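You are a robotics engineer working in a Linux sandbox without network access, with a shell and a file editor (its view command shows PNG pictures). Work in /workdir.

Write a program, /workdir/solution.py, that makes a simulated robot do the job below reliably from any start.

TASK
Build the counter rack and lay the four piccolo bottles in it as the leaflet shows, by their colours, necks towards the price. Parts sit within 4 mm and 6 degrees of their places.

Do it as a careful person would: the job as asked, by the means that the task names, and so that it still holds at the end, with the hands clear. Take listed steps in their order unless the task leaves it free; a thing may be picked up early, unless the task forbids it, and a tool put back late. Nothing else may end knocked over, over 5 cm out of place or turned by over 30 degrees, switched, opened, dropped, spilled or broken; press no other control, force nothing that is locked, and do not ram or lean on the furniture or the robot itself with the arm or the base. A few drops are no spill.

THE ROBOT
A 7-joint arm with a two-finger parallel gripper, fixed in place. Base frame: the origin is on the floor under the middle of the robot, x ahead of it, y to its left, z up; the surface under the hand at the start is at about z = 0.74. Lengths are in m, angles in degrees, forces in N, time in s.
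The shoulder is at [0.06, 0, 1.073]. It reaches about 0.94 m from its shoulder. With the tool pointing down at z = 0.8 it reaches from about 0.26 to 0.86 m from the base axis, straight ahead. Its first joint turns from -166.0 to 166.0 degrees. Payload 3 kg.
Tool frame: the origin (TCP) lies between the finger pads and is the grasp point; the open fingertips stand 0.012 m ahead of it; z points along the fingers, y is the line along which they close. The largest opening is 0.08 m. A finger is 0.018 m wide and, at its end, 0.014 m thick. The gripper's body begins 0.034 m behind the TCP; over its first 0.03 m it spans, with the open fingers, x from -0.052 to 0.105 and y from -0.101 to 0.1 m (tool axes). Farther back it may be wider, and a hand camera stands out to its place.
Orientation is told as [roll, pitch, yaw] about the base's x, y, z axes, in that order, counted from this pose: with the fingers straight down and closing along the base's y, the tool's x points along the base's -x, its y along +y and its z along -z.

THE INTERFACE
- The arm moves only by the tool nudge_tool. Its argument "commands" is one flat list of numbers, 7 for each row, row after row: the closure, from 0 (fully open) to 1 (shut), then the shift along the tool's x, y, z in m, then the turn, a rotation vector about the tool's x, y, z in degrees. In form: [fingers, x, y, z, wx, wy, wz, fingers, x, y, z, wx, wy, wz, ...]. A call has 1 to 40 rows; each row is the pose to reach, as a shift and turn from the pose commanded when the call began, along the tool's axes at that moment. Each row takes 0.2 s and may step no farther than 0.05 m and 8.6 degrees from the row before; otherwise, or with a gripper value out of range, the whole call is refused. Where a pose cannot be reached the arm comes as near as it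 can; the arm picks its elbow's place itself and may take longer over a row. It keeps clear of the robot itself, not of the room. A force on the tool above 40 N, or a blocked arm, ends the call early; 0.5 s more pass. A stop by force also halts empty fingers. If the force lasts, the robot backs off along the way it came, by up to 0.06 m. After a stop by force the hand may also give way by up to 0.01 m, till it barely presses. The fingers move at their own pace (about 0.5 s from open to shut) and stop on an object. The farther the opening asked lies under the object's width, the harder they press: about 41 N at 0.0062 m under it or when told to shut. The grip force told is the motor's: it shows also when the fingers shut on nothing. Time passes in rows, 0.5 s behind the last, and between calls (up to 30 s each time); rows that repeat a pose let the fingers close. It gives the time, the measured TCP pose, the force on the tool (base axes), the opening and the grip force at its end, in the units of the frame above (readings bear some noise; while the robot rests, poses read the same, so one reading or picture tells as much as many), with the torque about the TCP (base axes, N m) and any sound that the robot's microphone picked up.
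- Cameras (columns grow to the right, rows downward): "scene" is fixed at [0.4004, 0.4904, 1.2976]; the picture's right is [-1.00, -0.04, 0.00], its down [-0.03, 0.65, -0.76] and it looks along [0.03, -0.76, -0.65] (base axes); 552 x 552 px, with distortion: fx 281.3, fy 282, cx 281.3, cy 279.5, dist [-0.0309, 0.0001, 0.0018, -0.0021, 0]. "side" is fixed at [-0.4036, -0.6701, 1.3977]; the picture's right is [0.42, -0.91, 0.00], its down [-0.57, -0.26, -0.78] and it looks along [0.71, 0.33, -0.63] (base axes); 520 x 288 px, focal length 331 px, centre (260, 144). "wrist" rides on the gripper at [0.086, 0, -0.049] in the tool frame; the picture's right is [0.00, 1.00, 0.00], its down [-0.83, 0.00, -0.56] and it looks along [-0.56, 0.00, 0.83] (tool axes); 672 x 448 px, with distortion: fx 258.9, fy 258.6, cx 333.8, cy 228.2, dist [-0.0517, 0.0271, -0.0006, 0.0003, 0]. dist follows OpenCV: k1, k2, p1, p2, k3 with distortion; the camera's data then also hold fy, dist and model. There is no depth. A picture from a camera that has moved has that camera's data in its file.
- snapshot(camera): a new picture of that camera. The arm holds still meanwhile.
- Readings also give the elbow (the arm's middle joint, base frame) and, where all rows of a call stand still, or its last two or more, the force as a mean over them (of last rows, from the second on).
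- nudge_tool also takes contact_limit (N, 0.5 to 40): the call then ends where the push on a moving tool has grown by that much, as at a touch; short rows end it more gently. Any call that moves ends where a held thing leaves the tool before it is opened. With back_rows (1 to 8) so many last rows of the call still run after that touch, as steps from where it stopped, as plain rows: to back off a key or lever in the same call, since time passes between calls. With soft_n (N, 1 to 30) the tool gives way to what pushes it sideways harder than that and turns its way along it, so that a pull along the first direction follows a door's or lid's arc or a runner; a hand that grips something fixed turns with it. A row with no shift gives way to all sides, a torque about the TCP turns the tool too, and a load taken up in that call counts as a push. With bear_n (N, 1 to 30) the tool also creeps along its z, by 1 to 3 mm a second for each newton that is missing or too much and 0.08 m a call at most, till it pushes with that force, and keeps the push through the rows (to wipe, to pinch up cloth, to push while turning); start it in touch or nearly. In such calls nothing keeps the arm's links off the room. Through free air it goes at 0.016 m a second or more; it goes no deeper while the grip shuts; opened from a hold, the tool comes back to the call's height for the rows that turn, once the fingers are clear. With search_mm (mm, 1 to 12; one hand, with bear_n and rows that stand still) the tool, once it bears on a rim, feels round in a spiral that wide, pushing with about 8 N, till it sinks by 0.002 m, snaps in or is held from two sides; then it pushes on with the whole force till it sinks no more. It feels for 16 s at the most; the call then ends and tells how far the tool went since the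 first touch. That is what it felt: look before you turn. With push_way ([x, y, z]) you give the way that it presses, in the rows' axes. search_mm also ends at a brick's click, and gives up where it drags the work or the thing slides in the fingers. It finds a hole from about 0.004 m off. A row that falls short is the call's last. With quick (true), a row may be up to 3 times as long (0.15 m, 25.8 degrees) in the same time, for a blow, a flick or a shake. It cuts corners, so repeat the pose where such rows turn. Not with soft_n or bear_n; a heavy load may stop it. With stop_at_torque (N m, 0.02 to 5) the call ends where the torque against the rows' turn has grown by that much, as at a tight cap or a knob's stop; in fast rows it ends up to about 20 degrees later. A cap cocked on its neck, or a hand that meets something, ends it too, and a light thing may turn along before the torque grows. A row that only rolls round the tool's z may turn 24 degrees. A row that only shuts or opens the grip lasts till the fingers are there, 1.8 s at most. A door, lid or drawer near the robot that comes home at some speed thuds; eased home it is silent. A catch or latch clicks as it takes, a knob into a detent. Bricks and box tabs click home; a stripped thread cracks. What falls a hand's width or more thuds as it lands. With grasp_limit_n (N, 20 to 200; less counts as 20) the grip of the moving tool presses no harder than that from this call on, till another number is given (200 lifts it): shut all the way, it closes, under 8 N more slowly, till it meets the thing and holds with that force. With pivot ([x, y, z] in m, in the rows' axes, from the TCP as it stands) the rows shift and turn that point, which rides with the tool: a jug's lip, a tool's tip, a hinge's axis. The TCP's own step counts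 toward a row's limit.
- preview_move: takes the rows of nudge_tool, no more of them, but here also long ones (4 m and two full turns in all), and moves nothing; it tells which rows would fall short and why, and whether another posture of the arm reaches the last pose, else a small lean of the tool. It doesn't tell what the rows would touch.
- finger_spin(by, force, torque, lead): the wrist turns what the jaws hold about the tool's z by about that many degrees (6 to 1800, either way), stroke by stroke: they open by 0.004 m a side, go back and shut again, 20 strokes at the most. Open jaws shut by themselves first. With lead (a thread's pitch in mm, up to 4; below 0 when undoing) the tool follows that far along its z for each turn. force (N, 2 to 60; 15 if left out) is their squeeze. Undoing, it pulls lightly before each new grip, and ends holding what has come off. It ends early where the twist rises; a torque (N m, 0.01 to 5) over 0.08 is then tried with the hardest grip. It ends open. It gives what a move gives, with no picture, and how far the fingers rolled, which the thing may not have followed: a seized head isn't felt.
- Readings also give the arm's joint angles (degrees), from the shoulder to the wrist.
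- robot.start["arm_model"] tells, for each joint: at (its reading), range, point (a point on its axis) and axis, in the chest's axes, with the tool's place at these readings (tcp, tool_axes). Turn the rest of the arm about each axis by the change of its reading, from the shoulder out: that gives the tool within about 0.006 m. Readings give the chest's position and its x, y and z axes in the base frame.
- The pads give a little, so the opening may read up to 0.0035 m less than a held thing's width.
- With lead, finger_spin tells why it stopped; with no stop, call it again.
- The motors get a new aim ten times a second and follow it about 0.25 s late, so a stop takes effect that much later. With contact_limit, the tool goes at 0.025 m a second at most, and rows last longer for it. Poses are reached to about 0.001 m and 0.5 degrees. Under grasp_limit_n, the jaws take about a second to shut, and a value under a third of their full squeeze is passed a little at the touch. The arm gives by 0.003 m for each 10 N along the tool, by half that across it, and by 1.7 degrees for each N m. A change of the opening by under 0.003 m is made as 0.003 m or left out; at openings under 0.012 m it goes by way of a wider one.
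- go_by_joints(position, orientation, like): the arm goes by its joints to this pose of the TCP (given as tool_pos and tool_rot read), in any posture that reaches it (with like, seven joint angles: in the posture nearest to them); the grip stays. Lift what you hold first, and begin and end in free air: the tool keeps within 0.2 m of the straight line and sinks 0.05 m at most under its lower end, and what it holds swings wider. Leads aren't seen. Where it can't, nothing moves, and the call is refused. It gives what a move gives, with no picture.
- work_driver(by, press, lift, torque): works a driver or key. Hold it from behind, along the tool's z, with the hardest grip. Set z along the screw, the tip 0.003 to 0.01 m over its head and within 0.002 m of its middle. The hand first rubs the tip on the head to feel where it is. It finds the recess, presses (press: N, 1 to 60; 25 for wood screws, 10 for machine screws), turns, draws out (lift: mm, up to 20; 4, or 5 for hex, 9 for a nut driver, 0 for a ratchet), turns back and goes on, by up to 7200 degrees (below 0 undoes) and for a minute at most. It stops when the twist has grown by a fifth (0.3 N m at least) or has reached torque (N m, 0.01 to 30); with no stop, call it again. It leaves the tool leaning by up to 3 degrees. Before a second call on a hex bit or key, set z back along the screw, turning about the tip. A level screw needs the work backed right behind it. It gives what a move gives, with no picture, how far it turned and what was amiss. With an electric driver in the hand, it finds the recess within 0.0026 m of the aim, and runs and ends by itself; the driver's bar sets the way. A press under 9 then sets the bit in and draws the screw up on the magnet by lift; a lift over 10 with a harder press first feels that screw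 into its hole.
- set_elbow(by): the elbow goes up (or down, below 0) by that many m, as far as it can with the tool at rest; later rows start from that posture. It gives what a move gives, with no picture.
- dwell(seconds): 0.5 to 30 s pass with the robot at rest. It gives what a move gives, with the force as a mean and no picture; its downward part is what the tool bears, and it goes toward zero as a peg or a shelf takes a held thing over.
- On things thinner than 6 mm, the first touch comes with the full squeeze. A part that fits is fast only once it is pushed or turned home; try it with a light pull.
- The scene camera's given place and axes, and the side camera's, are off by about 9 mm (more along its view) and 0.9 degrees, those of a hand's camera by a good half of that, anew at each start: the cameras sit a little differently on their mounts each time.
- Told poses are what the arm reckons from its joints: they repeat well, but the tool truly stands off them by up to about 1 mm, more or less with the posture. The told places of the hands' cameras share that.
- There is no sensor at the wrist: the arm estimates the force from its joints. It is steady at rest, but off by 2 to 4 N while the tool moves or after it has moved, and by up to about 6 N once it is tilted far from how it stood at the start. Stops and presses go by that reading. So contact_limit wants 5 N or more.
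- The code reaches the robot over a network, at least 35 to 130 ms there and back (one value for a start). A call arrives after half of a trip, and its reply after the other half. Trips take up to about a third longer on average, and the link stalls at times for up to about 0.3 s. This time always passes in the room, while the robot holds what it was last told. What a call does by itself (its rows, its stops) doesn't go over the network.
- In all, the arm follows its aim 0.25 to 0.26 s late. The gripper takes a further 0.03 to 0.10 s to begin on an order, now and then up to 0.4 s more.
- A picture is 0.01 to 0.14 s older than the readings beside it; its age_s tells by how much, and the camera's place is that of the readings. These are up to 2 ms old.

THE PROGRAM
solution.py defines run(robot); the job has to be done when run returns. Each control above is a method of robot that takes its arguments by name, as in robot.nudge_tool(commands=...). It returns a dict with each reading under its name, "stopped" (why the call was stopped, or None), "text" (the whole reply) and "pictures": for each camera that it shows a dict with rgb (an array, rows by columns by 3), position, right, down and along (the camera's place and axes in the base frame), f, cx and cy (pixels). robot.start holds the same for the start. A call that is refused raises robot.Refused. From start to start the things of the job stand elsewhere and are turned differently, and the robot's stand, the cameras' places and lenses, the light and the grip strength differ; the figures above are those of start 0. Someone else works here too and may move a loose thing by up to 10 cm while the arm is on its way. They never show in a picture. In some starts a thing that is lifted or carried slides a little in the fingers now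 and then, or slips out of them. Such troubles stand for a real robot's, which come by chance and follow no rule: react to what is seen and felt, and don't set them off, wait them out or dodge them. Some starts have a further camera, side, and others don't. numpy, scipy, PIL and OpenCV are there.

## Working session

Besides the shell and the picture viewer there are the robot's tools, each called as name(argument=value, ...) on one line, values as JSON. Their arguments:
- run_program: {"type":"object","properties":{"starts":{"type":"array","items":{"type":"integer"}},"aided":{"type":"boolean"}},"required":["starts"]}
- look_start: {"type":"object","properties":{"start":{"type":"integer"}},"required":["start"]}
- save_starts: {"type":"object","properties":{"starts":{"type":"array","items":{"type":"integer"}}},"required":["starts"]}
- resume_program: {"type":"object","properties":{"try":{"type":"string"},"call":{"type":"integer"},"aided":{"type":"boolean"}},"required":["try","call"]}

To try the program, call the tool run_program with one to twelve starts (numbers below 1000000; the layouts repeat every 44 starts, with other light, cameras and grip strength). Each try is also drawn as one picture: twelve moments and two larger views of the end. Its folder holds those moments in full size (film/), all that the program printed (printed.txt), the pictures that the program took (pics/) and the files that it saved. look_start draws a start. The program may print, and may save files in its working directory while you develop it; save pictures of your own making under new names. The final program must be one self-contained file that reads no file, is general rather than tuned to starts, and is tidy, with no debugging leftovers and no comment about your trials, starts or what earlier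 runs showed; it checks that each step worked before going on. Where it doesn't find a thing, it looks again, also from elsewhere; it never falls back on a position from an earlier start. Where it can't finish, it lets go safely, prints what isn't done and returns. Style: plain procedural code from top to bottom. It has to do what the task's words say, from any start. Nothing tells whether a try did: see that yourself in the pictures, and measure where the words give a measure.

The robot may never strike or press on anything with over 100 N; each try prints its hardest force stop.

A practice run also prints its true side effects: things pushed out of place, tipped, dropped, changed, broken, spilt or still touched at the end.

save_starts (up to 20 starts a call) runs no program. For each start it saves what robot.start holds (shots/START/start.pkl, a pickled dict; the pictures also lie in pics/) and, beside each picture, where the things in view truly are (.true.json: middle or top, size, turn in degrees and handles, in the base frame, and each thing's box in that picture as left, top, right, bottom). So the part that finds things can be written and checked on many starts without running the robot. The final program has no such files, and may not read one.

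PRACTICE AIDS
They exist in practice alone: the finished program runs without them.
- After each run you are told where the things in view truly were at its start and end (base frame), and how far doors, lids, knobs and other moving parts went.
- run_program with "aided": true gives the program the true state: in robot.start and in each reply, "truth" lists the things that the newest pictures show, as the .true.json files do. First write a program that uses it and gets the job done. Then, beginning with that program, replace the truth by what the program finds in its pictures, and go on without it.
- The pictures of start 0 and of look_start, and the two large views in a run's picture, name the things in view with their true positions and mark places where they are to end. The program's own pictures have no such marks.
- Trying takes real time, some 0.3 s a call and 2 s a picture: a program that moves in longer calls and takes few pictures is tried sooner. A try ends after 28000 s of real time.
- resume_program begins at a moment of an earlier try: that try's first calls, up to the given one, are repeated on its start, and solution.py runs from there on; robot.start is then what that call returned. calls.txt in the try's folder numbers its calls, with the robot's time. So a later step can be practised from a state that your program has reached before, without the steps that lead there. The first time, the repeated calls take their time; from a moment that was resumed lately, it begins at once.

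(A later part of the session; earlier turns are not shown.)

run_program(starts=[451,452,453,454,455,456,457,458], aided=true)

```text
start 451: the program ran to its end; ended at 470 s after 322 calls; force stops 0; side effects: none; picture: runs/066_start451/film.png
truly, at the start (base frame, m): rack plinth middle [0.364, 0.344, 0.767], turned -3.0 degrees; rack post middle [0.619, 0.243, 0.798], turned -36.0 degrees; rack post middle [0.668, 0.208, 0.798], turned -36.0 degrees; rack post middle [0.716, 0.172, 0.798], turned -36.0 degrees; rack post middle [0.765, 0.137, 0.798], turned -36.0 degrees; low cradle rail middle [0.611, 0.092, 0.762], turned -42.0 degrees; tall cradle rail middle [0.586, 0.045, 0.768], turned -36.0 degrees; piccolo bottle middle [0.11, 0.577, 0.775], turned 56.0 degrees; piccolo bottle middle [0.068, 0.516, 0.775], turned 56.0 degrees; piccolo bottle middle [0.151, 0.638, 0.775], turned 56.0 degrees; piccolo bottle middle [0.193, 0.699, 0.775], turned 56.0 degrees; parts board middle [0.633, 0.109, 0.754], turned -36.0 degrees; leaflet middle [0.629, 0.565, 0.873], turned -43.0 degrees
truly, at the end (base frame, m): rack plinth middle [0.364, 0.344, 0.767], turned -3.0 degrees; rack post middle [0.467, 0.395, 0.807], turned -32.0 degrees; rack post middle [0.46, 0.282, 0.807], turned -14.0 degrees; rack post middle [0.26, 0.293, 0.807], turned 6.0 degrees; rack post middle [0.267, 0.407, 0.807], turned -19.0 degrees; low cradle rail middle [0.367, 0.401, 0.849], turned -4.0 degrees; tall cradle rail middle [0.36, 0.288, 0.855], turned -3.0 degrees; piccolo bottle middle [0.404, 0.346, 0.876], turned -3.0 degrees; piccolo bottle middle [0.404, 0.345, 0.796], turned -3.0 degrees; piccolo bottle middle [0.324, 0.35, 0.876],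 turned -3.0 degrees; piccolo bottle middle [0.324, 0.351, 0.796], turned -3.0 degrees; leaflet middle [0.629, 0.565, 0.873], turned -43.0 degrees; parts board middle [0.633, 0.109, 0.754], turned -36.0 degrees
placed 10 pics 74 cpu 52 err 1 1 1 1 1 1 0 1 0 0

start 452: the program ran to its end; ended at 473 s after 315 calls; force stops 0; side effects: none; picture: runs/066_start452/film.png
truly, at the start (base frame, m): rack plinth middle [0.303, 0.403, 0.767], turned -97.0 degrees; rack post middle [0.58, 0.321, 0.798], turned -55.0 degrees; rack post middle [0.614, 0.272, 0.798], turned -55.0 degrees; rack post middle [0.648, 0.222, 0.798], turned -55.0 degrees; rack post middle [0.683, 0.173, 0.798], turned -55.0 degrees; low cradle rail middle [0.557, 0.195, 0.762], turned -55.0 degrees; tall cradle rail middle [0.484, 0.144, 0.768], turned -55.0 degrees; piccolo bottle middle [0.061, 0.631, 0.775], turned 36.0 degrees; piccolo bottle middle [0.001, 0.588, 0.775], turned 36.0 degrees; piccolo bottle middle [0.122, 0.674, 0.775], turned 36.0 degrees; piccolo bottle middle [0.182, 0.717, 0.775], turned 36.0 degrees; parts board middle [0.549, 0.19, 0.754], turned -55.0 degrees
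truly, at the end (base frame, m): rack plinth middle [0.303, 0.403, 0.767], turned -97.0 degrees; rack post middle [0.372, 0.495, 0.807], turned -49.0 degrees; rack post middle [0.259, 0.509, 0.807], turned -13.0 degrees; rack post middle [0.347, 0.297, 0.807], turned 8.0 degrees; rack post middle [0.234, 0.311, 0.807], turned -17.0 degrees; low cradle rail middle [0.36, 0.396, 0.849], turned 83.0 degrees; tall cradle rail middle [0.246, 0.411, 0.855], turned 83.0 degrees; piccolo bottle middle [0.312, 0.442, 0.796], turned -97.0 degrees; piccolo bottle middle [0.302, 0.363, 0.796], turned -97.0 degrees; piccolo bottle middle [0.312, 0.443, 0.876], turned -97.0 degrees; piccolo bottle middle [0.302, 0.363, 0.876], turned -97.0 degrees; parts board middle [0.549, 0.19, 0.754], turned -55.0 degrees; leaflet middle [0.474, 0.728, 0.873], turned -46.0 degrees
placed 10 pics 73 cpu 53 err 0 0 0 0 0 0 0 1 1 0

start 453: the program ran to its end; ended at 698 s after 379 calls; force stops 0; side effects: none; picture: runs/066_start453/film.png
truly, at the start (base frame, m): rack plinth middle [0.369, 0.439, 0.767], turned 141.0 degrees; rack post middle [0.6, 0.342, 0.798], turned -48.0 degrees; rack post middle [0.64, 0.297, 0.798], turned -48.0 degrees; rack post middle [0.68, 0.253, 0.798], turned -48.0 degrees; rack post middle [0.72, 0.208, 0.798], turned -48.0 degrees; low cradle rail middle [0.593, 0.215, 0.762], turned -48.0 degrees; tall cradle rail middle [0.526, 0.155, 0.768], turned -48.0 degrees; piccolo bottle middle [0.141, 0.647, 0.775], turned 44.0 degrees; piccolo bottle middle [0.088, 0.596, 0.775], turned 44.0 degrees; piccolo bottle middle [0.195, 0.698, 0.775], turned 44.0 degrees; piccolo bottle middle [0.248, 0.749, 0.775], turned 44.0 degrees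; parts board middle [0.168, 0.67, 0.747], turned -46.0 degrees
truly, at the end (base frame, m): rack plinth middle [0.369, 0.439, 0.767], turned 141.0 degrees; rack post middle [0.483, 0.421, 0.807], turned -14.0 degrees; rack post middle [0.328, 0.546, 0.807], turned 21.0 degrees; rack post middle [0.256, 0.457, 0.807], turned 62.0 degrees; rack post middle [0.412, 0.332, 0.807], turned -90.0 degrees; low cradle rail middle [0.334, 0.395, 0.849], turned 141.0 degrees; tall cradle rail middle [0.405, 0.483, 0.855], turned 141.0 degrees; piccolo bottle middle [0.399, 0.412, 0.796], turned 141.0 degrees; piccolo bottle middle [0.335, 0.46, 0.796], turned 141.0 degrees; piccolo bottle middle [0.399, 0.411, 0.876], turned 141.0 degrees; piccolo bottle middle [0.337, 0.462, 0.876], turned 141.0 degrees; leaflet middle [0.652, 0.595, 0.873], turned -48.0 degrees; parts board middle [0.586, 0.207, 0.754], turned -48.0 degrees
placed 10 pics 87 cpu 98 err 2 1 1 1 1 1 1 0 1 2

start 454: the program ran to its end; ended at 569 s after 330 calls; force stops 0; side effects: none; picture: runs/066_start454/film.png
truly, at the start (base frame, m): rack plinth middle [0.448, 0.37, 0.767], turned -12.0 degrees; rack post middle [0.698, 0.292, 0.798], turned -44.0 degrees; rack post middle [0.741, 0.25, 0.798], turned -44.0 degrees; rack post middle [0.784, 0.208, 0.798], turned -44.0 degrees; rack post middle [0.827, 0.166, 0.798], turned -44.0 degrees; low cradle rail middle [0.699, 0.165, 0.762], turned -44.0 degrees; tall cradle rail middle [0.612, 0.115, 0.768], turned -76.0 degrees; piccolo bottle middle [0.147, 0.605, 0.775], turned 53.0 degrees; piccolo bottle middle [0.103, 0.545, 0.775], turned 53.0 degrees; piccolo bottle middle [0.192, 0.664, 0.775], turned 53.0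 degrees; piccolo bottle middle [0.236, 0.723, 0.775], turned 53.0 degrees
truly, at the end (base frame, m): rack plinth middle [0.449, 0.37, 0.767], turned -12.0 degrees; rack post middle [0.559, 0.404, 0.807], turned -81.0 degrees; rack post middle [0.363, 0.447, 0.807], turned -62.0 degrees; rack post middle [0.534, 0.293, 0.807], turned -11.0 degrees; rack post middle [0.339, 0.335, 0.807], turned -10.0 degrees; low cradle rail middle [0.461, 0.425, 0.849], turned -12.0 degrees; tall cradle rail middle [0.437, 0.314, 0.855], turned 168.0 degrees; piccolo bottle middle [0.41, 0.381, 0.796], turned -12.0 degrees; piccolo bottle middle [0.488, 0.365, 0.796], turned -12.0 degrees; piccolo bottle middle [0.41, 0.381, 0.876], turned -12.0 degrees; piccolo bottle middle [0.489, 0.365, 0.876], turned -12.0 degrees; leaflet middle [0.605, 0.653, 0.873], turned -45.0 degrees; parts board middle [0.692, 0.157, 0.754], turned -44.0 degrees
placed 10 pics 76 cpu 52 err 1 1 0 1 0 1 1 0 1 1

start 455: the program ran to its end; ended at 432 s after 303 calls; force stops 0; side effects: none; picture: runs/066_start455/film.png
truly, at the start (base frame, m): rack plinth middle [0.374, 0.396, 0.767], turned 125.0 degrees; rack post middle [0.614, 0.265, 0.798], turned -50.0 degrees; rack post middle [0.653, 0.219, 0.798], turned -50.0 degrees; rack post middle [0.692, 0.173, 0.798], turned -50.0 degrees; rack post middle [0.731, 0.128, 0.798], turned -50.0 degrees; low cradle rail middle [0.604, 0.138, 0.762], turned -50.0 degrees; tall cradle rail middle [0.535, 0.08, 0.768], turned -50.0 degrees; piccolo bottle middle [0.11, 0.574, 0.775], turned 53.0 degrees; piccolo bottle middle [0.066, 0.514, 0.775], turned 53.0 degrees; piccolo bottle middle [0.154, 0.633, 0.775], turned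 53.0 degrees; piccolo bottle middle [0.198, 0.693, 0.775], turned 53.0 degrees; leaflet middle [0.641, 0.579, 0.873], turned -34.0 degrees
truly, at the end (base frame, m): rack plinth middle [0.374, 0.396, 0.767], turned 125.0 degrees; rack post middle [0.363, 0.51, 0.807], turned 5.0 degrees; rack post middle [0.479, 0.348, 0.807], turned -34.0 degrees; rack post middle [0.27, 0.445, 0.807], turned 45.0 degrees; rack post middle [0.386, 0.281, 0.807], turned 18.0 degrees; low cradle rail middle [0.328, 0.363, 0.849], turned 125.0 degrees; tall cradle rail middle [0.421, 0.429, 0.855], turned 125.0 degrees; piccolo bottle middle [0.348, 0.427, 0.876], turned 125.0 degrees; piccolo bottle middle [0.394, 0.361, 0.876], turned 125.0 degrees; piccolo bottle middle [0.348, 0.427, 0.796], turned 125.0 degrees; piccolo bottle middle [0.394, 0.361, 0.796], turned 125.0 degrees; leaflet middle [0.641, 0.579, 0.873], turned -34.0 degrees; parts board middle [0.596, 0.132, 0.754], turned -50.0 degrees
placed 10 pics 70 cpu 45 err 0 1 1 0 2 1 1 0 0 1

start 456: the program ran to its end; ended at 455 s after 303 calls; force stops 0; side effects: none; picture: runs/066_start456/film.png
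truly, at the start (base frame, m): rack plinth middle [0.415, 0.39, 0.767], turned -161.0 degrees; rack post middle [0.655, 0.271, 0.798], turned -38.0 degrees; rack post middle [0.703, 0.234, 0.798], turned -38.0 degrees; rack post middle [0.751, 0.198, 0.798], turned -38.0 degrees; rack post middle [0.798, 0.161, 0.798], turned -38.0 degrees; low cradle rail middle [0.672, 0.145, 0.762], turned -38.0 degrees; tall cradle rail middle [0.617, 0.073, 0.768], turned -38.0 degrees; piccolo bottle middle [0.141, 0.613, 0.775], turned 37.0 degrees; piccolo bottle middle [0.082, 0.568, 0.775], turned 37.0 degrees; piccolo bottle middle [0.2, 0.657, 0.775], turned 37.0 degrees; piccolo bottle middle [0.259, 0.702, 0.775], turned 37.0 degrees; parts board middle [0.17, 0.633, 0.747], turned -53.0 degrees
truly, at the end (base frame, m): rack plinth middle [0.415, 0.39, 0.767], turned -161.0 degrees; rack post middle [0.49, 0.476, 0.807], turned 3.0 degrees; rack post middle [0.301, 0.411, 0.807], turned 7.0 degrees; rack post middle [0.339, 0.303, 0.807], turned -19.0 degrees; rack post middle [0.527, 0.369, 0.807], turned -30.0 degrees; low cradle rail middle [0.433, 0.337, 0.849], turned 19.0 degrees; tall cradle rail middle [0.396, 0.444, 0.855], turned 19.0 degrees; piccolo bottle middle [0.453, 0.401, 0.796], turned -161.0 degrees; piccolo bottle middle [0.378, 0.374, 0.796], turned -161.0 degrees; piccolo bottle middle [0.454, 0.4, 0.876], turned -161.0 degrees; piccolo bottle middle [0.378, 0.375, 0.876], turned -161.0 degrees; leaflet middle [0.599, 0.682, 0.873], turned -35.0 degrees; parts board middle [0.666, 0.137, 0.754], turned -38.0 degrees
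placed 10 pics 70 cpu 71 err 2 1 1 1 1 1 1 0 1 2

start 457: the program ran to its end; ended at 431 s after 303 calls; force stops 0; side effects: none; picture: runs/066_start457/film.png
truly, at the start (base frame, m): rack plinth middle [0.319, 0.401, 0.767], turned -15.0 degrees; rack post middle [0.589, 0.31, 0.798], turned -50.0 degrees; rack post middle [0.627, 0.264, 0.798], turned -50.0 degrees; rack post middle [0.666, 0.218, 0.798], turned -50.0 degrees; rack post middle [0.704, 0.172, 0.798], turned -50.0 degrees; low cradle rail middle [0.577, 0.184, 0.762], turned -50.0 degrees; tall cradle rail middle [0.508, 0.126, 0.768], turned -50.0 degrees; piccolo bottle middle [0.054, 0.638, 0.775], turned 48.0 degrees; piccolo bottle middle [0.004, 0.583, 0.775], turned 48.0 degrees; piccolo bottle middle [0.103, 0.693, 0.775], turned 48.0 degrees; piccolo bottle middle [0.153, 0.747, 0.775], turned 48.0 degrees; parts board middle [0.57, 0.177, 0.754], turned -50.0 degrees; leaflet middle [0.508, 0.7, 0.873], turned -37.0 degrees
truly, at the end (base frame, m): rack plinth middle [0.319, 0.401, 0.767], turned -15.0 degrees; rack post middle [0.431, 0.429, 0.807], turned -51.0 degrees; rack post middle [0.4, 0.319, 0.807], turned -30.0 degrees; rack post middle [0.237, 0.482, 0.807], turned 80.0 degrees; rack post middle [0.208, 0.372, 0.807], turned -5.0 degrees; low cradle rail middle [0.334, 0.455, 0.849], turned -16.0 degrees; tall cradle rail middle [0.304, 0.345, 0.855], turned -15.0 degrees; piccolo bottle middle [0.359, 0.393, 0.876], turned -15.0 degrees; piccolo bottle middle [0.282, 0.415, 0.876], turned -15.0 degrees; piccolo bottle middle [0.359, 0.394, 0.796], turned -15.0 degrees; piccolo bottle middle [0.282, 0.414, 0.796], turned -15.0 degrees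; leaflet middle [0.508, 0.7, 0.873], turned -37.0 degrees; parts board middle [0.57, 0.177, 0.754], turned -50.0 degrees
placed 10 pics 69 cpu 48 err 1 1 0 1 0 1 1 1 1 2

start 458: the program ran to its end; ended at 416 s after 296 calls; force stops 0; side effects: none; picture: runs/066_start458/film.png
truly, at the start (base frame, m): rack plinth middle [0.498, 0.118, 0.767], turned 24.0 degrees; rack post middle [0.619, -0.086, 0.798], turned -83.0 degrees; rack post middle [0.627, -0.146, 0.798], turned -83.0 degrees; rack post middle [0.634, -0.205, 0.798], turned -83.0 degrees; rack post middle [0.642, -0.265, 0.798], turned -83.0 degrees; low cradle rail middle [0.541, -0.187, 0.762], turned -83.0 degrees; tall cradle rail middle [0.452, -0.198, 0.768], turned -83.0 degrees; piccolo bottle middle [0.483, 0.421, 0.775], turned 5.0 degrees; piccolo bottle middle [0.409, 0.414, 0.775], turned 5.0 degrees; piccolo bottle middle [0.556, 0.427, 0.775], turned 5.0 degrees; piccolo bottle middle [0.63, 0.434, 0.775], turned 5.0 degrees; parts board middle [0.518, 0.422, 0.747], turned -85.0 degrees; parts board middle [0.531, -0.188, 0.754], turned -83.0 degrees; leaflet middle [0.84, 0.196, 0.873], turned -89.0 degrees
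truly, at the end (base frame, m): rack plinth middle [0.498, 0.118, 0.767], turned 24.0 degrees; rack post middle [0.612, 0.107, 0.807], turned -34.0 degrees; rack post middle [0.565, 0.211, 0.807], turned -14.0 degrees; rack post middle [0.431, 0.025, 0.807], turned -53.0 degrees; rack post middle [0.384, 0.129, 0.807], turned -34.0 degrees; low cradle rail middle [0.474, 0.169, 0.849], turned 25.0 degrees; tall cradle rail middle [0.522, 0.066, 0.855], turned 24.0 degrees; piccolo bottle middle [0.46, 0.104, 0.796], turned 24.0 degrees; piccolo bottle middle [0.533, 0.138, 0.796], turned 24.0 degrees; piccolo bottle middle [0.46, 0.104, 0.876], turned 25.0 degrees; piccolo bottle middle [0.533, 0.138, 0.876], turned 25.0 degrees; parts board middle [0.531, -0.188, 0.754], turned -83.0 degrees; leaflet middle [0.84, 0.196, 0.873], turned -89.0 degrees
placed 10 pics 71 cpu 47 err 1 0 1 1 1 1 1 1 1 0
```

```bash
cd /workdir && N=14 tmp/dg.sh runs/066_start45[1-6] | grep -v find_rack | cut -c1-115; for d in runs/066*; do grep -c '< place False' $d/log.txt; done | tr '\n' ' '; grep -h '> pick plan.*bottle' runs/066*/log.txt | grep -vc 'inhand(.* -90.0)$'
```

```text
== runs/066_start451
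 < place False 
== runs/066_start452
 < place False 
== runs/066_start453
  [52] the held thing left the tool; the commanded pose is now the measured one 
 < pick False 
   [154] the held thing left the tool; the commanded pose is now the measured one 
  < line_up None  
 < place False 
  TRUTH rack post [0.547, 0.324, 0.759] 110.0 90 68
      post(719.5 207.6 798.6 | 0.2 0.5 145.7) m+0.16/153s
      post(545.6 323.7 759.9 | 90.3 -0.0 109.8) m-0.09/153s
 > pick plan -9.5 #None o0.036000000000000004 post(545.6 323.7 759.9 | 90.3 -0.0 109.8) m-0.09/153s inhand(24.0 0.0
 > park plan -9.5 #None o0.036000000000000004 post(545.6 323.7 759.9 | 90.3 -0.0 109.8) m-0.09/153s inhand(24.0 0.0
  > put_back
  < put_back None 
== runs/066_start454
  [28] the held thing left the tool; the commanded pose is now the measured one 
 < pick False 
  [291] the held thing left the tool; the commanded pose is now the measured one 
 < pick False 
== runs/066_start455
== runs/066_start456
      post(654.9 272.0 799.1 | 179.8 -0.0 -69.2) m+0.16/95s
      post(798.6 162.4 797.0 | -0.2 0.8 -58.8) m+0.06/112s
 > pick plan -1.8 #4 o0.036000000000000004 post(654.9 272.0 799.1 | 179.8 -0.0 -69.2) m+0.16/95s inhand(0.0 0.0 17.
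 > pick plan -0.5 #2 o0.036000000000000004 post(798.6 162.4 797.0 | -0.2 0.8 -58.8) m+0.06/112s inhand(-0.0 -0.0 17
1 1 1 0 0 0 0 0 0
```

```bash
cd /workdir && for r in 451 452; do tmp/ctx.sh runs/066_start$r '< place False' 9 0 | grep -E 'TRUTH|best_fit|check_place' | cut -c1-110; grep -A45 '< place False' runs/066_start$r/log.txt | grep -E 'bottle|> pick' | head -5 | cut -c1-110; done
```

```text
  TRUTH rack post [0.267, 0.407, 0.807] -20.0 0 21
  > check_place 2 [view]
   < best_fit post(267.2 406.7 807.1 | -0.4 -0.0 -3.3) m-0.18/96  
  < check_place False cpu0.0 
   < best_fit green bottle(323.8 350.2 795.6 | 90.0 -0.0 -3.3) m+0.14/140  
   < best_fit pink bottle(404.0 344.8 795.7 | 89.7 0.0 -3.3) m+0.11/132  
  < best_fit green bottle(108.7 576.6 773.7 | 90.2 0.0 55.7) m+0.15/90  
  < best_fit pink bottle(150.4 638.5 773.6 | 90.0 0.0 56.2) m+0.10/86  
      green bottle(108.7 576.6 773.7 | 90.2 0.0 55.7) m+0.15/90
  TRUTH rack post [0.234, 0.311, 0.807] -17.0 0 22
  > check_place 5 [view]
   < best_fit post(233.2 308.7 809.1 | -0.5 -1.1 -97.3) m+0.02/103  
   < best_fit rack(303.7 404.0 739.4 | 0.2 -0.1 -97.1) m+0.11/646  
  < check_place False cpu0.4 
   < best_fit green bottle(312.2 442.1 795.3 | 89.7 -0.0 -97.0) m+0.22/122  
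   < best_fit pink bottle(302.3 362.5 795.7 | 89.6 0.0 -97.2) m+0.23/138  
  < best_fit green bottle(181.4 719.1 773.4 | 90.2 -0.0 35.6) m+0.40/19  
  < best_fit pink bottle(121.0 675.8 773.4 | 90.0 0.0 35.7) m+0.18/83  
      green bottle(181.4 719.1 773.4 | 90.2 -0.0 35.6) m+0.40/19
```

```bash
cd /workdir && ./build.sh && cp -r src tmp/src_v067 && md5sum solution.py && awk 'length>125' solution.py | wc -l && grep -nE 'open\(|pickle|truth|print\(' solution.py
```

```text
1452 solution.py
4f3f55da6fad50b1d87f2cef5eeddf18  solution.py
0
1444:            print("The plinth was not found.")
1446:        print("A move was refused:", refusal)
1452:            print(f"Not done: step {number + 1}, a {kind}.")
```

run_program(starts=[459,460,461,462,463,464,465,466,467,468,469,470])

```text
start 459: the program ran to its end; ended at 694 s after 371 calls; force stops 1, the hardest at 40 N; side effects: none; picture: runs/067_start459/film.png
truly, at the start (base frame, m): rack plinth middle [0.332, 0.37, 0.767], turned -134.0 degrees; rack post middle [0.576, 0.316, 0.798], turned -54.0 degrees; rack post middle [0.61, 0.267, 0.798], turned -54.0 degrees; rack post middle [0.645, 0.219, 0.798], turned -54.0 degrees; rack post middle [0.68, 0.17, 0.798], turned -54.0 degrees; low cradle rail middle [0.564, 0.206, 0.762], turned 106.0 degrees; tall cradle rail middle [0.482, 0.138, 0.768], turned -54.0 degrees; piccolo bottle middle [0.119, 0.554, 0.775], turned 41.0 degrees; piccolo bottle middle [0.063, 0.505, 0.775], turned 41.0 degrees; piccolo bottle middle [0.175, 0.602, 0.775], turned 41.0 degrees; piccolo bottle middle [0.231, 0.651, 0.775], turned 41.0 degrees; parts board middle [0.547, 0.185, 0.754], turned -54.0 degrees
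truly, at the end (base frame, m): rack plinth middle [0.332, 0.37, 0.767], turned -134.0 degrees; rack post middle [0.442, 0.402, 0.807], turned -55.0 degrees; rack post middle [0.303, 0.258, 0.807], turned -110.0 degrees; rack post middle [0.222, 0.338, 0.807], turned -14.0 degrees; rack post middle [0.36, 0.481, 0.807], turned -69.0 degrees; low cradle rail middle [0.373, 0.331, 0.849], turned 46.0 degrees; tall cradle rail middle [0.291, 0.41, 0.855], turned 46.0 degrees; piccolo bottle middle [0.306, 0.339, 0.876], turned -134.0 degrees; piccolo bottle middle [0.362, 0.396, 0.876], turned -134.0 degrees; piccolo bottle middle [0.307, 0.339, 0.796], turned -134.0 degrees; piccolo bottle middle [0.363, 0.396, 0.796], turned -134.0 degrees; parts board middle [0.547, 0.185, 0.754], turned -54.0 degrees; leaflet middle [0.463, 0.719, 0.873], turned -35.0 degrees

start 460: the program ran to its end; ended at 3875 s after 2320 calls; force stops 0; side effects: none; picture: runs/067_start460/film.png
truly, at the start (base frame, m): rack plinth middle [0.347, 0.368, 0.767], turned -35.0 degrees; rack post middle [0.587, 0.282, 0.798], turned -35.0 degrees; rack post middle [0.636, 0.247, 0.798], turned -35.0 degrees; rack post middle [0.685, 0.213, 0.798], turned -35.0 degrees; rack post middle [0.734, 0.178, 0.798], turned -35.0 degrees; low cradle rail middle [0.619, 0.198, 0.762], turned 151.0 degrees; tall cradle rail middle [0.57, 0.085, 0.768], turned 151.0 degrees; piccolo bottle middle [0.108, 0.584, 0.775], turned 54.0 degrees; piccolo bottle middle [0.064, 0.525, 0.775], turned 54.0 degrees; piccolo bottle middle [0.151, 0.644, 0.775], turned 54.0 degrees; piccolo bottle middle [0.195, 0.704, 0.775], turned 54.0 degrees; parts board middle [0.13, 0.612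, 0.747], turned -36.0 degrees
truly, at the end (base frame, m): rack plinth middle [0.347, 0.368, 0.767], turned -35.0 degrees; rack post middle [0.462, 0.358, 0.807], turned -68.0 degrees; rack post middle [0.396, 0.265, 0.807], turned -3.0 degrees; rack post middle [0.588, 0.223, 0.772], turned -22.0 degrees; rack post middle [0.298, 0.472, 0.807], turned 50.0 degrees; low cradle rail middle [0.624, 0.208, 0.762], turned 149.0 degrees; tall cradle rail middle [0.568, 0.081, 0.768], turned 152.0 degrees; piccolo bottle middle [0.108, 0.584, 0.775], turned 54.0 degrees; piccolo bottle middle [0.382, 0.348, 0.796], turned -35.0 degrees; piccolo bottle middle [0.151, 0.644, 0.775], turned 54.0 degrees; piccolo bottle middle [0.317, 0.395, 0.796], turned -35.0 degrees; parts board middle [0.603, 0.149, 0.754], turned -35.0 degrees; filter sheet middle [0.928, -0.115, 0.81], turned -45.0 degrees
Not done: step 5, a post.
Not done: step 7, a low rail.
Not done: step 8, a tall rail.
Not done: step 9, a pink bottle.
Not done: step 10, a green bottle.

start 461: the program ran to its end; ended at 420 s after 305 calls; force stops 0; side effects: none; picture: runs/067_start461/film.png
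truly, at the start (base frame, m): rack plinth middle [0.511, 0.382, 0.767], turned 52.0 degrees; rack post middle [0.722, 0.285, 0.798], turned -46.0 degrees; rack post middle [0.764, 0.242, 0.798], turned -46.0 degrees; rack post middle [0.806, 0.199, 0.798], turned -46.0 degrees; rack post middle [0.848, 0.156, 0.798], turned -46.0 degrees; low cradle rail middle [0.707, 0.182, 0.762], turned -71.0 degrees; tall cradle rail middle [0.656, 0.095, 0.768], turned -46.0 degrees; piccolo bottle middle [0.242, 0.62, 0.775], turned 47.0 degrees; piccolo bottle middle [0.192, 0.565, 0.775], turned 47.0 degrees; piccolo bottle middle [0.293, 0.674, 0.775], turned 47.0 degrees; piccolo bottle middle [0.343, 0.728, 0.775], turned 47.0 degrees; parts board middle [0.713, 0.151, 0.754], turned -46.0 degrees
truly, at the end (base frame, m): rack plinth middle [0.511, 0.382, 0.767], turned 52.0 degrees; rack post middle [0.618, 0.426, 0.807], turned -31.0 degrees; rack post middle [0.495, 0.268, 0.807], turned -42.0 degrees; rack post middle [0.527, 0.495, 0.807], turned -8.0 degrees; rack post middle [0.405, 0.338, 0.807], turned -21.0 degrees; low cradle rail middle [0.467, 0.416, 0.849], turned -128.0 degrees; tall cradle rail middle [0.557, 0.347, 0.855], turned 52.0 degrees; piccolo bottle middle [0.484, 0.352, 0.796], turned 52.0 degrees; piccolo bottle middle [0.533, 0.415, 0.796], turned 52.0 degrees; piccolo bottle middle [0.485, 0.352, 0.876], turned 52.0 degrees; piccolo bottle middle [0.535, 0.414, 0.876], turned 52.0 degrees; leaflet middle [0.788, 0.558, 0.873], turned -52.0 degrees; parts board middle [0.713, 0.151, 0.754], turned -46.0 degrees

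start 462: the program ran to its end; ended at 523 s after 337 calls; force stops 0; side effects: none; picture: runs/067_start462/film.png
truly, at the start (base frame, m): rack plinth middle [0.391, -0.307, 0.767], turned -169.0 degrees; rack post middle [0.27, -0.519, 0.798], turned -134.0 degrees; rack post middle [0.228, -0.561, 0.798], turned -134.0 degrees; rack post middle [0.186, -0.604, 0.798], turned -134.0 degrees; rack post middle [0.144, -0.647, 0.798], turned -134.0 degrees; low cradle rail middle [0.181, -0.538, 0.762], turned -139.0 degrees; tall cradle rail middle [0.079, -0.457, 0.768], turned -134.0 degrees; piccolo bottle middle [0.578, -0.054, 0.775], turned -46.0 degrees; piccolo bottle middle [0.527, -0.001, 0.775], turned -46.0 degrees; piccolo bottle middle [0.629, -0.108, 0.775], turned -46.0 degrees; piccolo bottle middle [0.68, -0.162, 0.775], turned -46.0 degrees; parts board middle [0.136, -0.513, 0.754], turned -134.0 degrees; leaflet middle [0.532, -0.564, 0.873], turned -141.0 degrees
truly, at the end (base frame, m): rack plinth middle [0.391, -0.307, 0.767], turned -169.0 degrees; rack post middle [0.5, -0.344, 0.807], turned -71.0 degrees; rack post middle [0.303, -0.382, 0.807], turned -79.0 degrees; rack post middle [0.478, -0.233, 0.807], turned -76.0 degrees; rack post middle [0.282, -0.27, 0.807], turned -101.0 degrees; low cradle rail middle [0.401, -0.363, 0.849], turned 11.0 degrees; tall cradle rail middle [0.38, -0.251, 0.855], turned 11.0 degrees; piccolo bottle middle [0.43, -0.303, 0.796], turned -169.0 degrees; piccolo bottle middle [0.352, -0.319, 0.796], turned -169.0 degrees; piccolo bottle middle [0.43, -0.302, 0.876], turned -169.0 degrees; piccolo bottle middle [0.352, -0.318, 0.876], turned -169.0 degrees; leaflet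 middle [0.532, -0.564, 0.873], turned -141.0 degrees; parts board middle [0.136, -0.513, 0.754], turned -134.0 degrees

start 463: the program ran to its end; ended at 438 s after 304 calls; force stops 0; side effects: none; picture: runs/067_start463/film.png
truly, at the start (base frame, m): rack plinth middle [0.393, 0.432, 0.767], turned -115.0 degrees; rack post middle [0.625, 0.329, 0.798], turned -47.0 degrees; rack post middle [0.666, 0.285, 0.798], turned -47.0 degrees; rack post middle [0.707, 0.241, 0.798], turned -47.0 degrees; rack post middle [0.747, 0.197, 0.798], turned -47.0 degrees; low cradle rail middle [0.62, 0.202, 0.762], turned -47.0 degrees; tall cradle rail middle [0.554, 0.14, 0.768], turned -47.0 degrees; piccolo bottle middle [0.129, 0.65, 0.775], turned 45.0 degrees; piccolo bottle middle [0.076, 0.597, 0.775], turned 45.0 degrees; piccolo bottle middle [0.181, 0.702, 0.775], turned 45.0 degrees; piccolo bottle middle [0.234, 0.754, 0.775], turned 45.0 degrees; parts board middle [0.155, 0.673, 0.747], turned -45.0 degrees
truly, at the end (base frame, m): rack plinth middle [0.393, 0.432, 0.767], turned -115.0 degrees; rack post middle [0.487, 0.5, 0.807], turned 3.0 degrees; rack post middle [0.383, 0.547, 0.807], turned 8.0 degrees; rack post middle [0.3, 0.366, 0.807], turned -16.0 degrees; rack post middle [0.403, 0.318, 0.807], turned -12.0 degrees; low cradle rail middle [0.445, 0.409, 0.849], turned 65.0 degrees; tall cradle rail middle [0.341, 0.456, 0.855], turned 65.0 degrees; piccolo bottle middle [0.414, 0.467, 0.796], turned -115.0 degrees; piccolo bottle middle [0.381, 0.394, 0.796], turned -115.0 degrees; piccolo bottle middle [0.415, 0.466, 0.876], turned -115.0 degrees; piccolo bottle middle [0.378, 0.395, 0.876], turned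 -115.0 degrees; leaflet middle [0.628, 0.664, 0.873], turned -37.0 degrees; parts board middle [0.613, 0.195, 0.754], turned -47.0 degrees

start 464: the program ran to its end; ended at 423 s after 302 calls; force stops 0; side effects: none; picture: runs/067_start464/film.png
truly, at the start (base frame, m): rack plinth middle [0.392, 0.413, 0.767], turned -4.0 degrees; rack post middle [0.665, 0.262, 0.798], turned -41.0 degrees; rack post middle [0.71, 0.222, 0.798], turned -41.0 degrees; rack post middle [0.756, 0.183, 0.798], turned -41.0 degrees; rack post middle [0.801, 0.144, 0.798], turned -41.0 degrees; low cradle rail middle [0.674, 0.135, 0.762], turned -41.0 degrees; tall cradle rail middle [0.615, 0.067, 0.768], turned -41.0 degrees; piccolo bottle middle [0.156, 0.62, 0.775], turned 50.0 degrees; piccolo bottle middle [0.109, 0.564, 0.775], turned 50.0 degrees; piccolo bottle middle [0.204, 0.677, 0.775], turned 50.0 degrees; piccolo bottle middle [0.251, 0.734, 0.775], turned 50.0 degrees; parts board middle [0.668, 0.127, 0.754], turned -41.0 degrees
truly, at the end (base frame, m): rack plinth middle [0.392, 0.413, 0.767], turned -4.0 degrees; rack post middle [0.495, 0.464, 0.807], turned -23.0 degrees; rack post middle [0.296, 0.476, 0.807], turned -48.0 degrees; rack post middle [0.488, 0.351, 0.807], turned 1.0 degrees; rack post middle [0.289, 0.363, 0.807], turned 5.0 degrees; low cradle rail middle [0.396, 0.47, 0.849], turned -3.0 degrees; tall cradle rail middle [0.389, 0.357, 0.855], turned -4.0 degrees; piccolo bottle middle [0.433, 0.414, 0.876], turned -3.0 degrees; piccolo bottle middle [0.353, 0.42, 0.876], turned -3.0 degrees; piccolo bottle middle [0.432, 0.415, 0.796], turned -4.0 degrees; piccolo bottle middle [0.352, 0.419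, 0.796], turned -4.0 degrees; leaflet middle [0.704, 0.553, 0.873], turned -48.0 degrees; parts board middle [0.668, 0.127, 0.754], turned -41.0 degrees

start 465: the program ran to its end; ended at 464 s after 311 calls; force stops 0; side effects: none; picture: runs/067_start465/film.png
truly, at the start (base frame, m): rack plinth middle [0.399, 0.349, 0.767], turned 138.0 degrees; rack post middle [0.653, 0.251, 0.798], turned -52.0 degrees; rack post middle [0.69, 0.204, 0.798], turned -52.0 degrees; rack post middle [0.727, 0.156, 0.798], turned -52.0 degrees; rack post middle [0.764, 0.109, 0.798], turned -52.0 degrees; low cradle rail middle [0.638, 0.124, 0.762], turned -52.0 degrees; tall cradle rail middle [0.595, 0.086, 0.768], turned -43.0 degrees; piccolo bottle middle [0.148, 0.535, 0.775], turned 41.0 degrees; piccolo bottle middle [0.093, 0.486, 0.775], turned 41.0 degrees; piccolo bottle middle [0.204, 0.583, 0.775], turned 41.0 degrees; piccolo bottle middle [0.26, 0.632, 0.775], turned 41.0 degrees; parts board middle [0.63, 0.118, 0.754], turned -52.0 degrees; leaflet middle [0.682, 0.534, 0.873], turned -53.0 degrees
truly, at the end (base frame, m): rack plinth middle [0.399, 0.349, 0.767], turned 138.0 degrees; rack post middle [0.512, 0.325, 0.807], turned -11.0 degrees; rack post middle [0.363, 0.459, 0.807], turned 9.0 degrees; rack post middle [0.287, 0.373, 0.807], turned 29.0 degrees; rack post middle [0.436, 0.24, 0.807], turned -72.0 degrees; low cradle rail middle [0.362, 0.307, 0.849], turned 138.0 degrees; tall cradle rail middle [0.438, 0.392, 0.855], turned 138.0 degrees; piccolo bottle middle [0.427, 0.319, 0.796], turned 138.0 degrees; piccolo bottle middle [0.367, 0.373, 0.796], turned 138.0 degrees; piccolo bottle middle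 [0.427, 0.32, 0.876], turned 138.0 degrees; piccolo bottle middle [0.368, 0.374, 0.876], turned 138.0 degrees; leaflet middle [0.682, 0.534, 0.873], turned -53.0 degrees; parts board middle [0.63, 0.118, 0.754], turned -52.0 degrees

start 466: the program ran to its end; ended at 424 s after 297 calls; force stops 0; side effects: none; picture: runs/067_start466/film.png
truly, at the start (base frame, m): rack plinth middle [0.438, 0.448, 0.767], turned 87.0 degrees; rack post middle [0.674, 0.361, 0.798], turned -47.0 degrees; rack post middle [0.715, 0.317, 0.798], turned -47.0 degrees; rack post middle [0.756, 0.274, 0.798], turned -47.0 degrees; rack post middle [0.797, 0.23, 0.798], turned -47.0 degrees; low cradle rail middle [0.67, 0.234, 0.762], turned -47.0 degrees; tall cradle rail middle [0.604, 0.172, 0.768], turned -47.0 degrees; piccolo bottle middle [0.156, 0.691, 0.775], turned 41.0 degrees; piccolo bottle middle [0.1, 0.642, 0.775], turned 41.0 degrees; piccolo bottle middle [0.211, 0.74, 0.775], turned 41.0 degrees; piccolo bottle middle [0.267, 0.788, 0.775], turned 41.0 degrees; parts board middle [0.662, 0.227, 0.754], turned -47.0 degrees
truly, at the end (base frame, m): rack plinth middle [0.438, 0.448, 0.767], turned 87.0 degrees; rack post middle [0.501, 0.544, 0.807], turned -36.0 degrees; rack post middle [0.489, 0.345, 0.807], turned -46.0 degrees; rack post middle [0.388, 0.552, 0.807], turned 18.0 degrees; rack post middle [0.375, 0.352, 0.807], turned -23.0 degrees; low cradle rail middle [0.382, 0.452, 0.849], turned 87.0 degrees; tall cradle rail middle [0.495, 0.445, 0.855], turned 87.0 degrees; piccolo bottle middle [0.432, 0.409, 0.796], turned 87.0 degrees; piccolo bottle middle [0.436, 0.489, 0.796], turned 87.0 degrees; piccolo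 bottle middle [0.432, 0.409, 0.876], turned 87.0 degrees; piccolo bottle middle [0.436, 0.488, 0.876], turned 87.0 degrees; leaflet middle [0.695, 0.619, 0.873], turned -42.0 degrees; parts board middle [0.662, 0.227, 0.754], turned -47.0 degrees

start 467: the program ran to its end; ended at 424 s after 297 calls; force stops 0; side effects: none; picture: runs/067_start467/film.png
truly, at the start (base frame, m): rack plinth middle [0.392, 0.397, 0.767], turned -102.0 degrees; rack post middle [0.626, 0.29, 0.798], turned -44.0 degrees; rack post middle [0.669, 0.249, 0.798], turned -44.0 degrees; rack post middle [0.713, 0.207, 0.798], turned -44.0 degrees; rack post middle [0.756, 0.166, 0.798], turned -44.0 degrees; low cradle rail middle [0.629, 0.163, 0.762], turned -44.0 degrees; tall cradle rail middle [0.567, 0.098, 0.768], turned -44.0 degrees; piccolo bottle middle [0.168, 0.61, 0.775], turned 37.0 degrees; piccolo bottle middle [0.109, 0.565, 0.775], turned 37.0 degrees; piccolo bottle middle [0.227, 0.655, 0.775], turned 37.0 degrees; piccolo bottle middle [0.286, 0.699, 0.775], turned 37.0 degrees; parts board middle [0.622, 0.156, 0.754], turned -44.0 degrees
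truly, at the end (base frame, m): rack plinth middle [0.392, 0.397, 0.767], turned -102.0 degrees; rack post middle [0.468, 0.483, 0.807], turned 6.0 degrees; rack post middle [0.358, 0.507, 0.807], turned 27.0 degrees; rack post middle [0.315, 0.312, 0.807], turned 1.0 degrees; rack post middle [0.426, 0.288, 0.807], turned -10.0 degrees; low cradle rail middle [0.447, 0.386, 0.849], turned 78.0 degrees; tall cradle rail middle [0.336, 0.41, 0.855], turned 78.0 degrees; piccolo bottle middle [0.386, 0.358, 0.876], turned -102.0 degrees; piccolo bottle middle [0.388, 0.357, 0.796], turned -102.0 degrees; piccolo bottle middle [0.405, 0.436, 0.876], turned -102.0 degrees; piccolo bottle middle [0.404, 0.436, 0.796], turned -102.0 degrees; leaflet middle [0.687, 0.618, 0.873], turned -36.0 degrees; parts board middle [0.622, 0.156, 0.754], turned -44.0 degrees

start 468: the program ran to its end; ended at 510 s after 327 calls; force stops 0; side effects: none; picture: runs/067_start468/film.png
truly, at the start (base frame, m): rack plinth middle [0.616, 0.072, 0.767], turned 145.0 degrees; rack post middle [0.701, -0.16, 0.798], turned -85.0 degrees; rack post middle [0.706, -0.219, 0.798], turned -85.0 degrees; rack post middle [0.711, -0.279, 0.798], turned -85.0 degrees; rack post middle [0.715, -0.339, 0.798], turned -85.0 degrees; low cradle rail middle [0.618, -0.257, 0.762], turned -85.0 degrees; tall cradle rail middle [0.507, -0.289, 0.768], turned -105.0 degrees; piccolo bottle middle [0.604, 0.408, 0.775], turned -1.0 degrees; piccolo bottle middle [0.53, 0.409, 0.775], turned -1.0 degrees; piccolo bottle middle [0.678, 0.406, 0.775], turned -1.0 degrees; piccolo bottle middle [0.752, 0.405, 0.775], turned -1.0 degrees; parts board middle [0.609, -0.257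, 0.754], turned -85.0 degrees
truly, at the end (base frame, m): rack plinth middle [0.616, 0.072, 0.767], turned 145.0 degrees; rack post middle [0.731, 0.062, 0.807], turned -46.0 degrees; rack post middle [0.665, -0.032, 0.807], turned -51.0 degrees; rack post middle [0.568, 0.177, 0.807], turned -37.0 degrees; rack post middle [0.502, 0.084, 0.807], turned -80.0 degrees; low cradle rail middle [0.584, 0.026, 0.849], turned -35.0 degrees; tall cradle rail middle [0.65, 0.12, 0.855], turned -35.0 degrees; piccolo bottle middle [0.647, 0.047, 0.796], turned 145.0 degrees; piccolo bottle middle [0.582, 0.093, 0.796], turned 145.0 degrees; piccolo bottle middle [0.648, 0.047, 0.876], turned 145.0 degrees; piccolo bottle middle [0.583, 0.094, 0.876], turned 145.0 degrees; leaflet middle [0.963, 0.017, 0.873], turned -100.0 degrees; parts board middle [0.609, -0.257, 0.754], turned -85.0 degrees

start 469: the program ran to its end; ended at 507 s after 316 calls; force stops 0; side effects: none; picture: runs/067_start469/film.png
truly, at the start (base frame, m): rack plinth middle [0.483, 0.04, 0.767], turned -164.0 degrees; rack post middle [0.593, -0.206, 0.798], turned -99.0 degrees; rack post middle [0.584, -0.265, 0.798], turned -99.0 degrees; rack post middle [0.575, -0.325, 0.798], turned -99.0 degrees; rack post middle [0.565, -0.384, 0.798], turned -99.0 degrees; low cradle rail middle [0.49, -0.281, 0.762], turned -99.0 degrees; tall cradle rail middle [0.393, -0.251, 0.768], turned -93.0 degrees; piccolo bottle middle [0.443, 0.425, 0.775], turned -5.0 degrees; piccolo bottle middle [0.369, 0.431, 0.775], turned -5.0 degrees; piccolo bottle middle [0.517, 0.419, 0.775], turned -5.0 degrees; piccolo bottle middle [0.59, 0.413, 0.775], turned -5.0 degrees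; parts board middle [0.481, -0.28, 0.754], turned -99.0 degrees
truly, at the end (base frame, m): rack plinth middle [0.483, 0.04, 0.767], turned -164.0 degrees; rack post middle [0.595, 0.013, 0.807], turned -46.0 degrees; rack post middle [0.563, 0.122, 0.807], turned -26.0 degrees; rack post middle [0.403, -0.043, 0.807], turned -65.0 degrees; rack post middle [0.372, 0.066, 0.807], turned -61.0 degrees; low cradle rail middle [0.499, -0.015, 0.849], turned 16.0 degrees; tall cradle rail middle [0.468, 0.095, 0.855], turned 16.0 degrees; piccolo bottle middle [0.446, 0.025, 0.876], turned -164.0 degrees; piccolo bottle middle [0.523, 0.048, 0.876], turned -164.0 degrees; piccolo bottle middle [0.446, 0.026, 0.796], turned -164.0 degrees; piccolo bottle middle [0.523, 0.048, 0.796], turned -164.0 degrees; leaflet middle [0.797, 0.11, 0.873], turned -91.0 degrees; parts board middle [0.48, -0.28, 0.754], turned -99.0 degrees

start 470: the program ran to its end; ended at 483 s after 316 calls; force stops 0; side effects: none; picture: runs/067_start470/film.png
truly, at the start (base frame, m): rack plinth middle [0.384, 0.375, 0.767], turned -146.0 degrees; rack post middle [0.625, 0.271, 0.798], turned -50.0 degrees; rack post middle [0.663, 0.225, 0.798], turned -50.0 degrees; rack post middle [0.702, 0.179, 0.798], turned -50.0 degrees; rack post middle [0.741, 0.133, 0.798], turned -50.0 degrees; low cradle rail middle [0.614, 0.144, 0.762], turned -50.0 degrees; tall cradle rail middle [0.545, 0.086, 0.768], turned -50.0 degrees; piccolo bottle middle [0.125, 0.545, 0.775], turned 49.0 degrees; piccolo bottle middle [0.077, 0.489, 0.775], turned 49.0 degrees; piccolo bottle middle [0.174, 0.601, 0.775], turned 49.0 degrees; piccolo bottle middle [0.222, 0.657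, 0.775], turned 49.0 degrees; parts board middle [0.15, 0.571, 0.747], turned -41.0 degrees
truly, at the end (base frame, m): rack plinth middle [0.384, 0.375, 0.767], turned -146.0 degrees; rack post middle [0.436, 0.478, 0.807], turned 4.0 degrees; rack post middle [0.498, 0.383, 0.807], turned -36.0 degrees; rack post middle [0.269, 0.367, 0.807], turned -2.0 degrees; rack post middle [0.333, 0.273, 0.807], turned -12.0 degrees; low cradle rail middle [0.416, 0.328, 0.849], turned 34.0 degrees; tall cradle rail middle [0.352, 0.423, 0.855], turned 34.0 degrees; piccolo bottle middle [0.353, 0.35, 0.876], turned -146.0 degrees; piccolo bottle middle [0.419, 0.395, 0.876], turned -146.0 degrees; piccolo bottle middle [0.352, 0.351, 0.796], turned -146.0 degrees; piccolo bottle middle [0.419, 0.395, 0.796], turned -146.0 degrees; leaflet middle [0.56, 0.656, 0.873], turned -37.0 degrees; parts board middle [0.606, 0.138, 0.754], turned -50.0 degrees
```

```bash
cd /workdir && ls runs/067_start460/pics/*wrist.png | wc -l; python tmp/mont.py tmp/m.png runs/067_start460 30 102
```

```text
296
```

View /workdir/tmp/m.png

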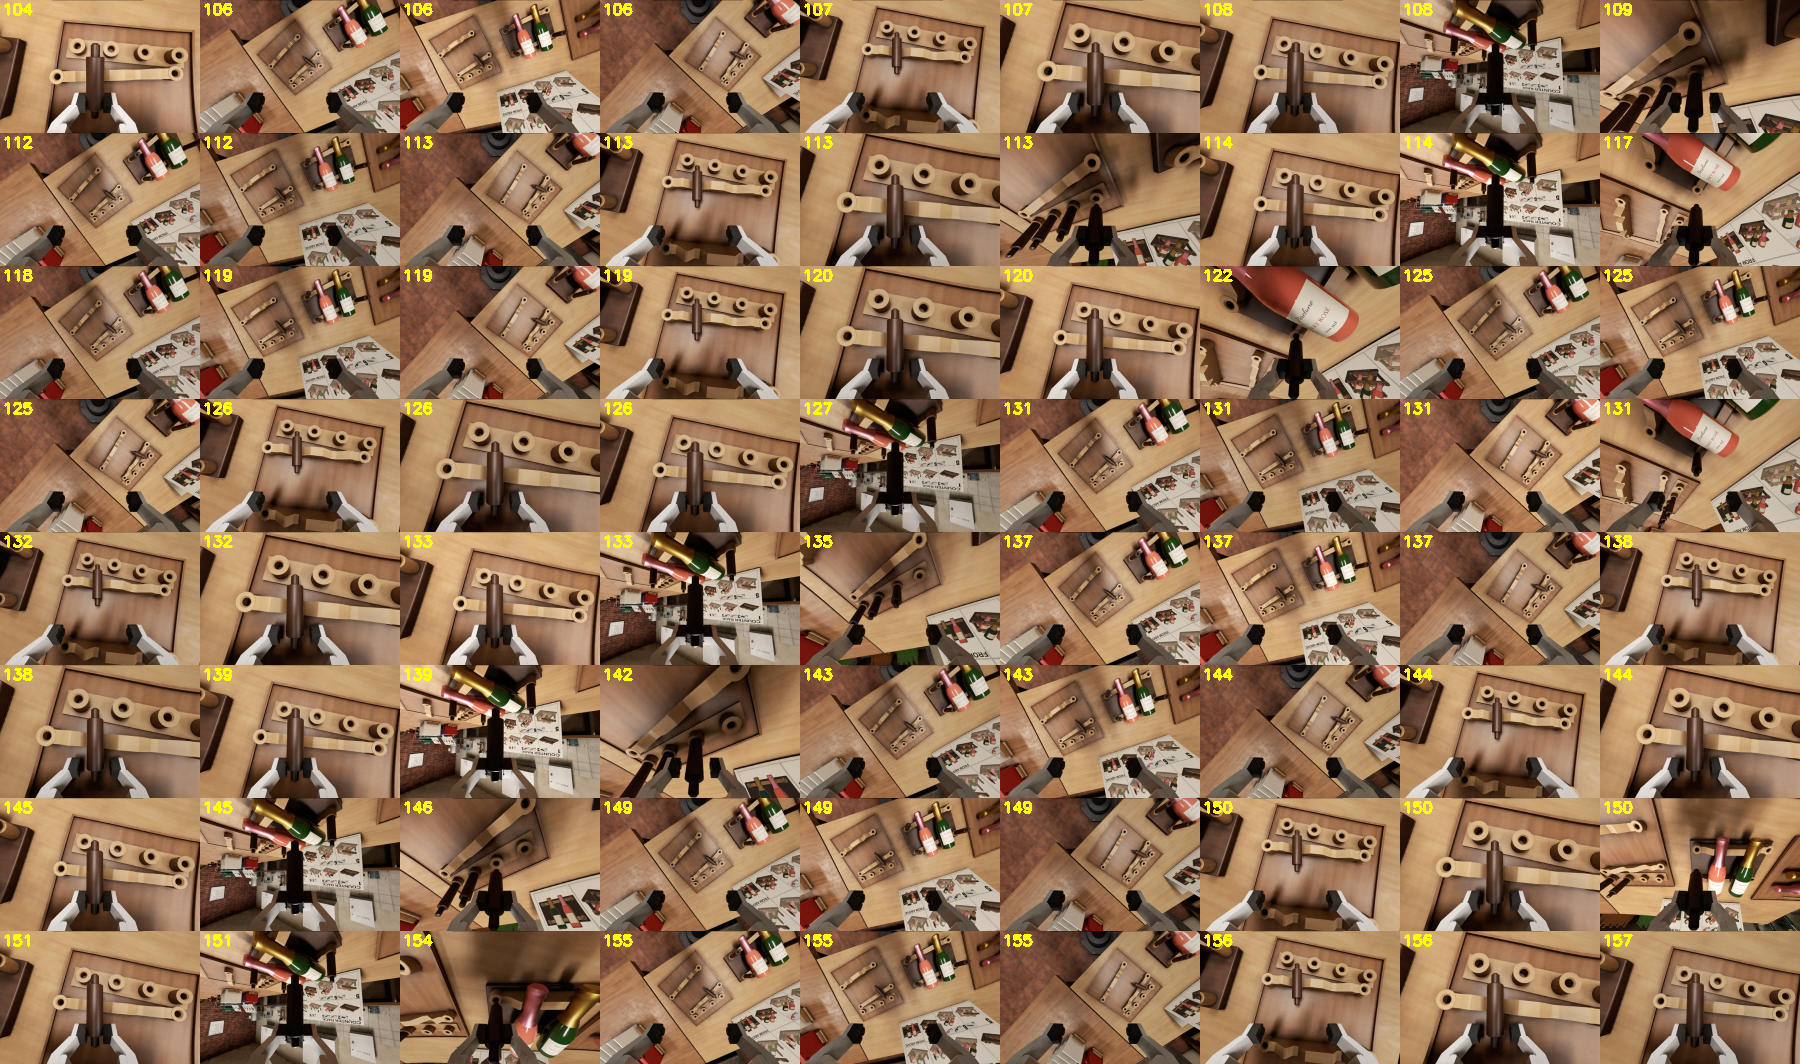

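```bash
cd /workdir && cat tmp/restore.py tmp/mkrestore.py; ls runs/067_start460/pics | grep wrist.png | sed 's/_wrist.png//' | sort -n | sed -n '1,10p;40,80p' | tr '\n' ' '; grep -n snapshot runs/067_start460/calls.txt | sed -n '48,72p' | cut -d: -f2 | cut -d' ' -f1 | tr '\n' ' '
sed -i "s#fs=sorted(glob.glob(d+'/pics/\*wrist.png'))#fs=sorted(glob.glob(d+'/pics/*wrist.png'),key=lambda f:int(f.split('/')[-1].split('_')[0]))#; s#\[-1\]\[:3\]#[-1].split('_')[0]#" tmp/mont.py; python tmp/mont.py tmp/m.png runs/067_start460 36 72
```

```text
_find=find_everything
def find_everything():
    import glob
    d=_pickle.loads(bytes.fromhex(RESTORE)); state.mount,state.lens=d['mount'],d['lens']
    for k,x in d['state'].items(): setattr(state,k,x)
    state.holders=state.holders if getattr(state,'holders',None) is not None else np.zeros((0,3)); state.failed=[]; state.refuted=[]; state.opening=min(state.reading['grip_width'],OPEN)
    state.lanes=[shifted(l,UP*(0.749-l[2,3])) for l in state.lanes]; update_rack_model(); survey(); return True
_run2=run
def run(robot):
    robot.start.setdefault('pictures',{})['wrist']=robot.snapshot(camera='wrist')['pictures']['wrist']; _run2(robot)
import sys,pickle
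d=pickle.load(open(sys.argv[1],'rb')); st=d['state']
for x in st['loose']+[st['rack']]:
    if hasattr(x,'matches'): del x.matches
st['refuted']=[]; st['failed']=[]
open('/workdir/tmp/rest_data.py','w').write('\nRESTORE="'+pickle.dumps({k:d[k] for k in('mount','lens','state')}).hex()+'"\n')
000 003 006 008 011 015 019 022 026 031 188 190 192 195 197 201 207 211 215 219 227 232 237 239 241 252 256 262 265 270 287 291 295 298 346 348 350 354 358 361 411 413 415 419 432 436 442 445 495 497 500 187 194 198 203 205 207 217 220 226 229 234 250 253 257 260 306 308 310 313 317 320 368 370 372 375 
```

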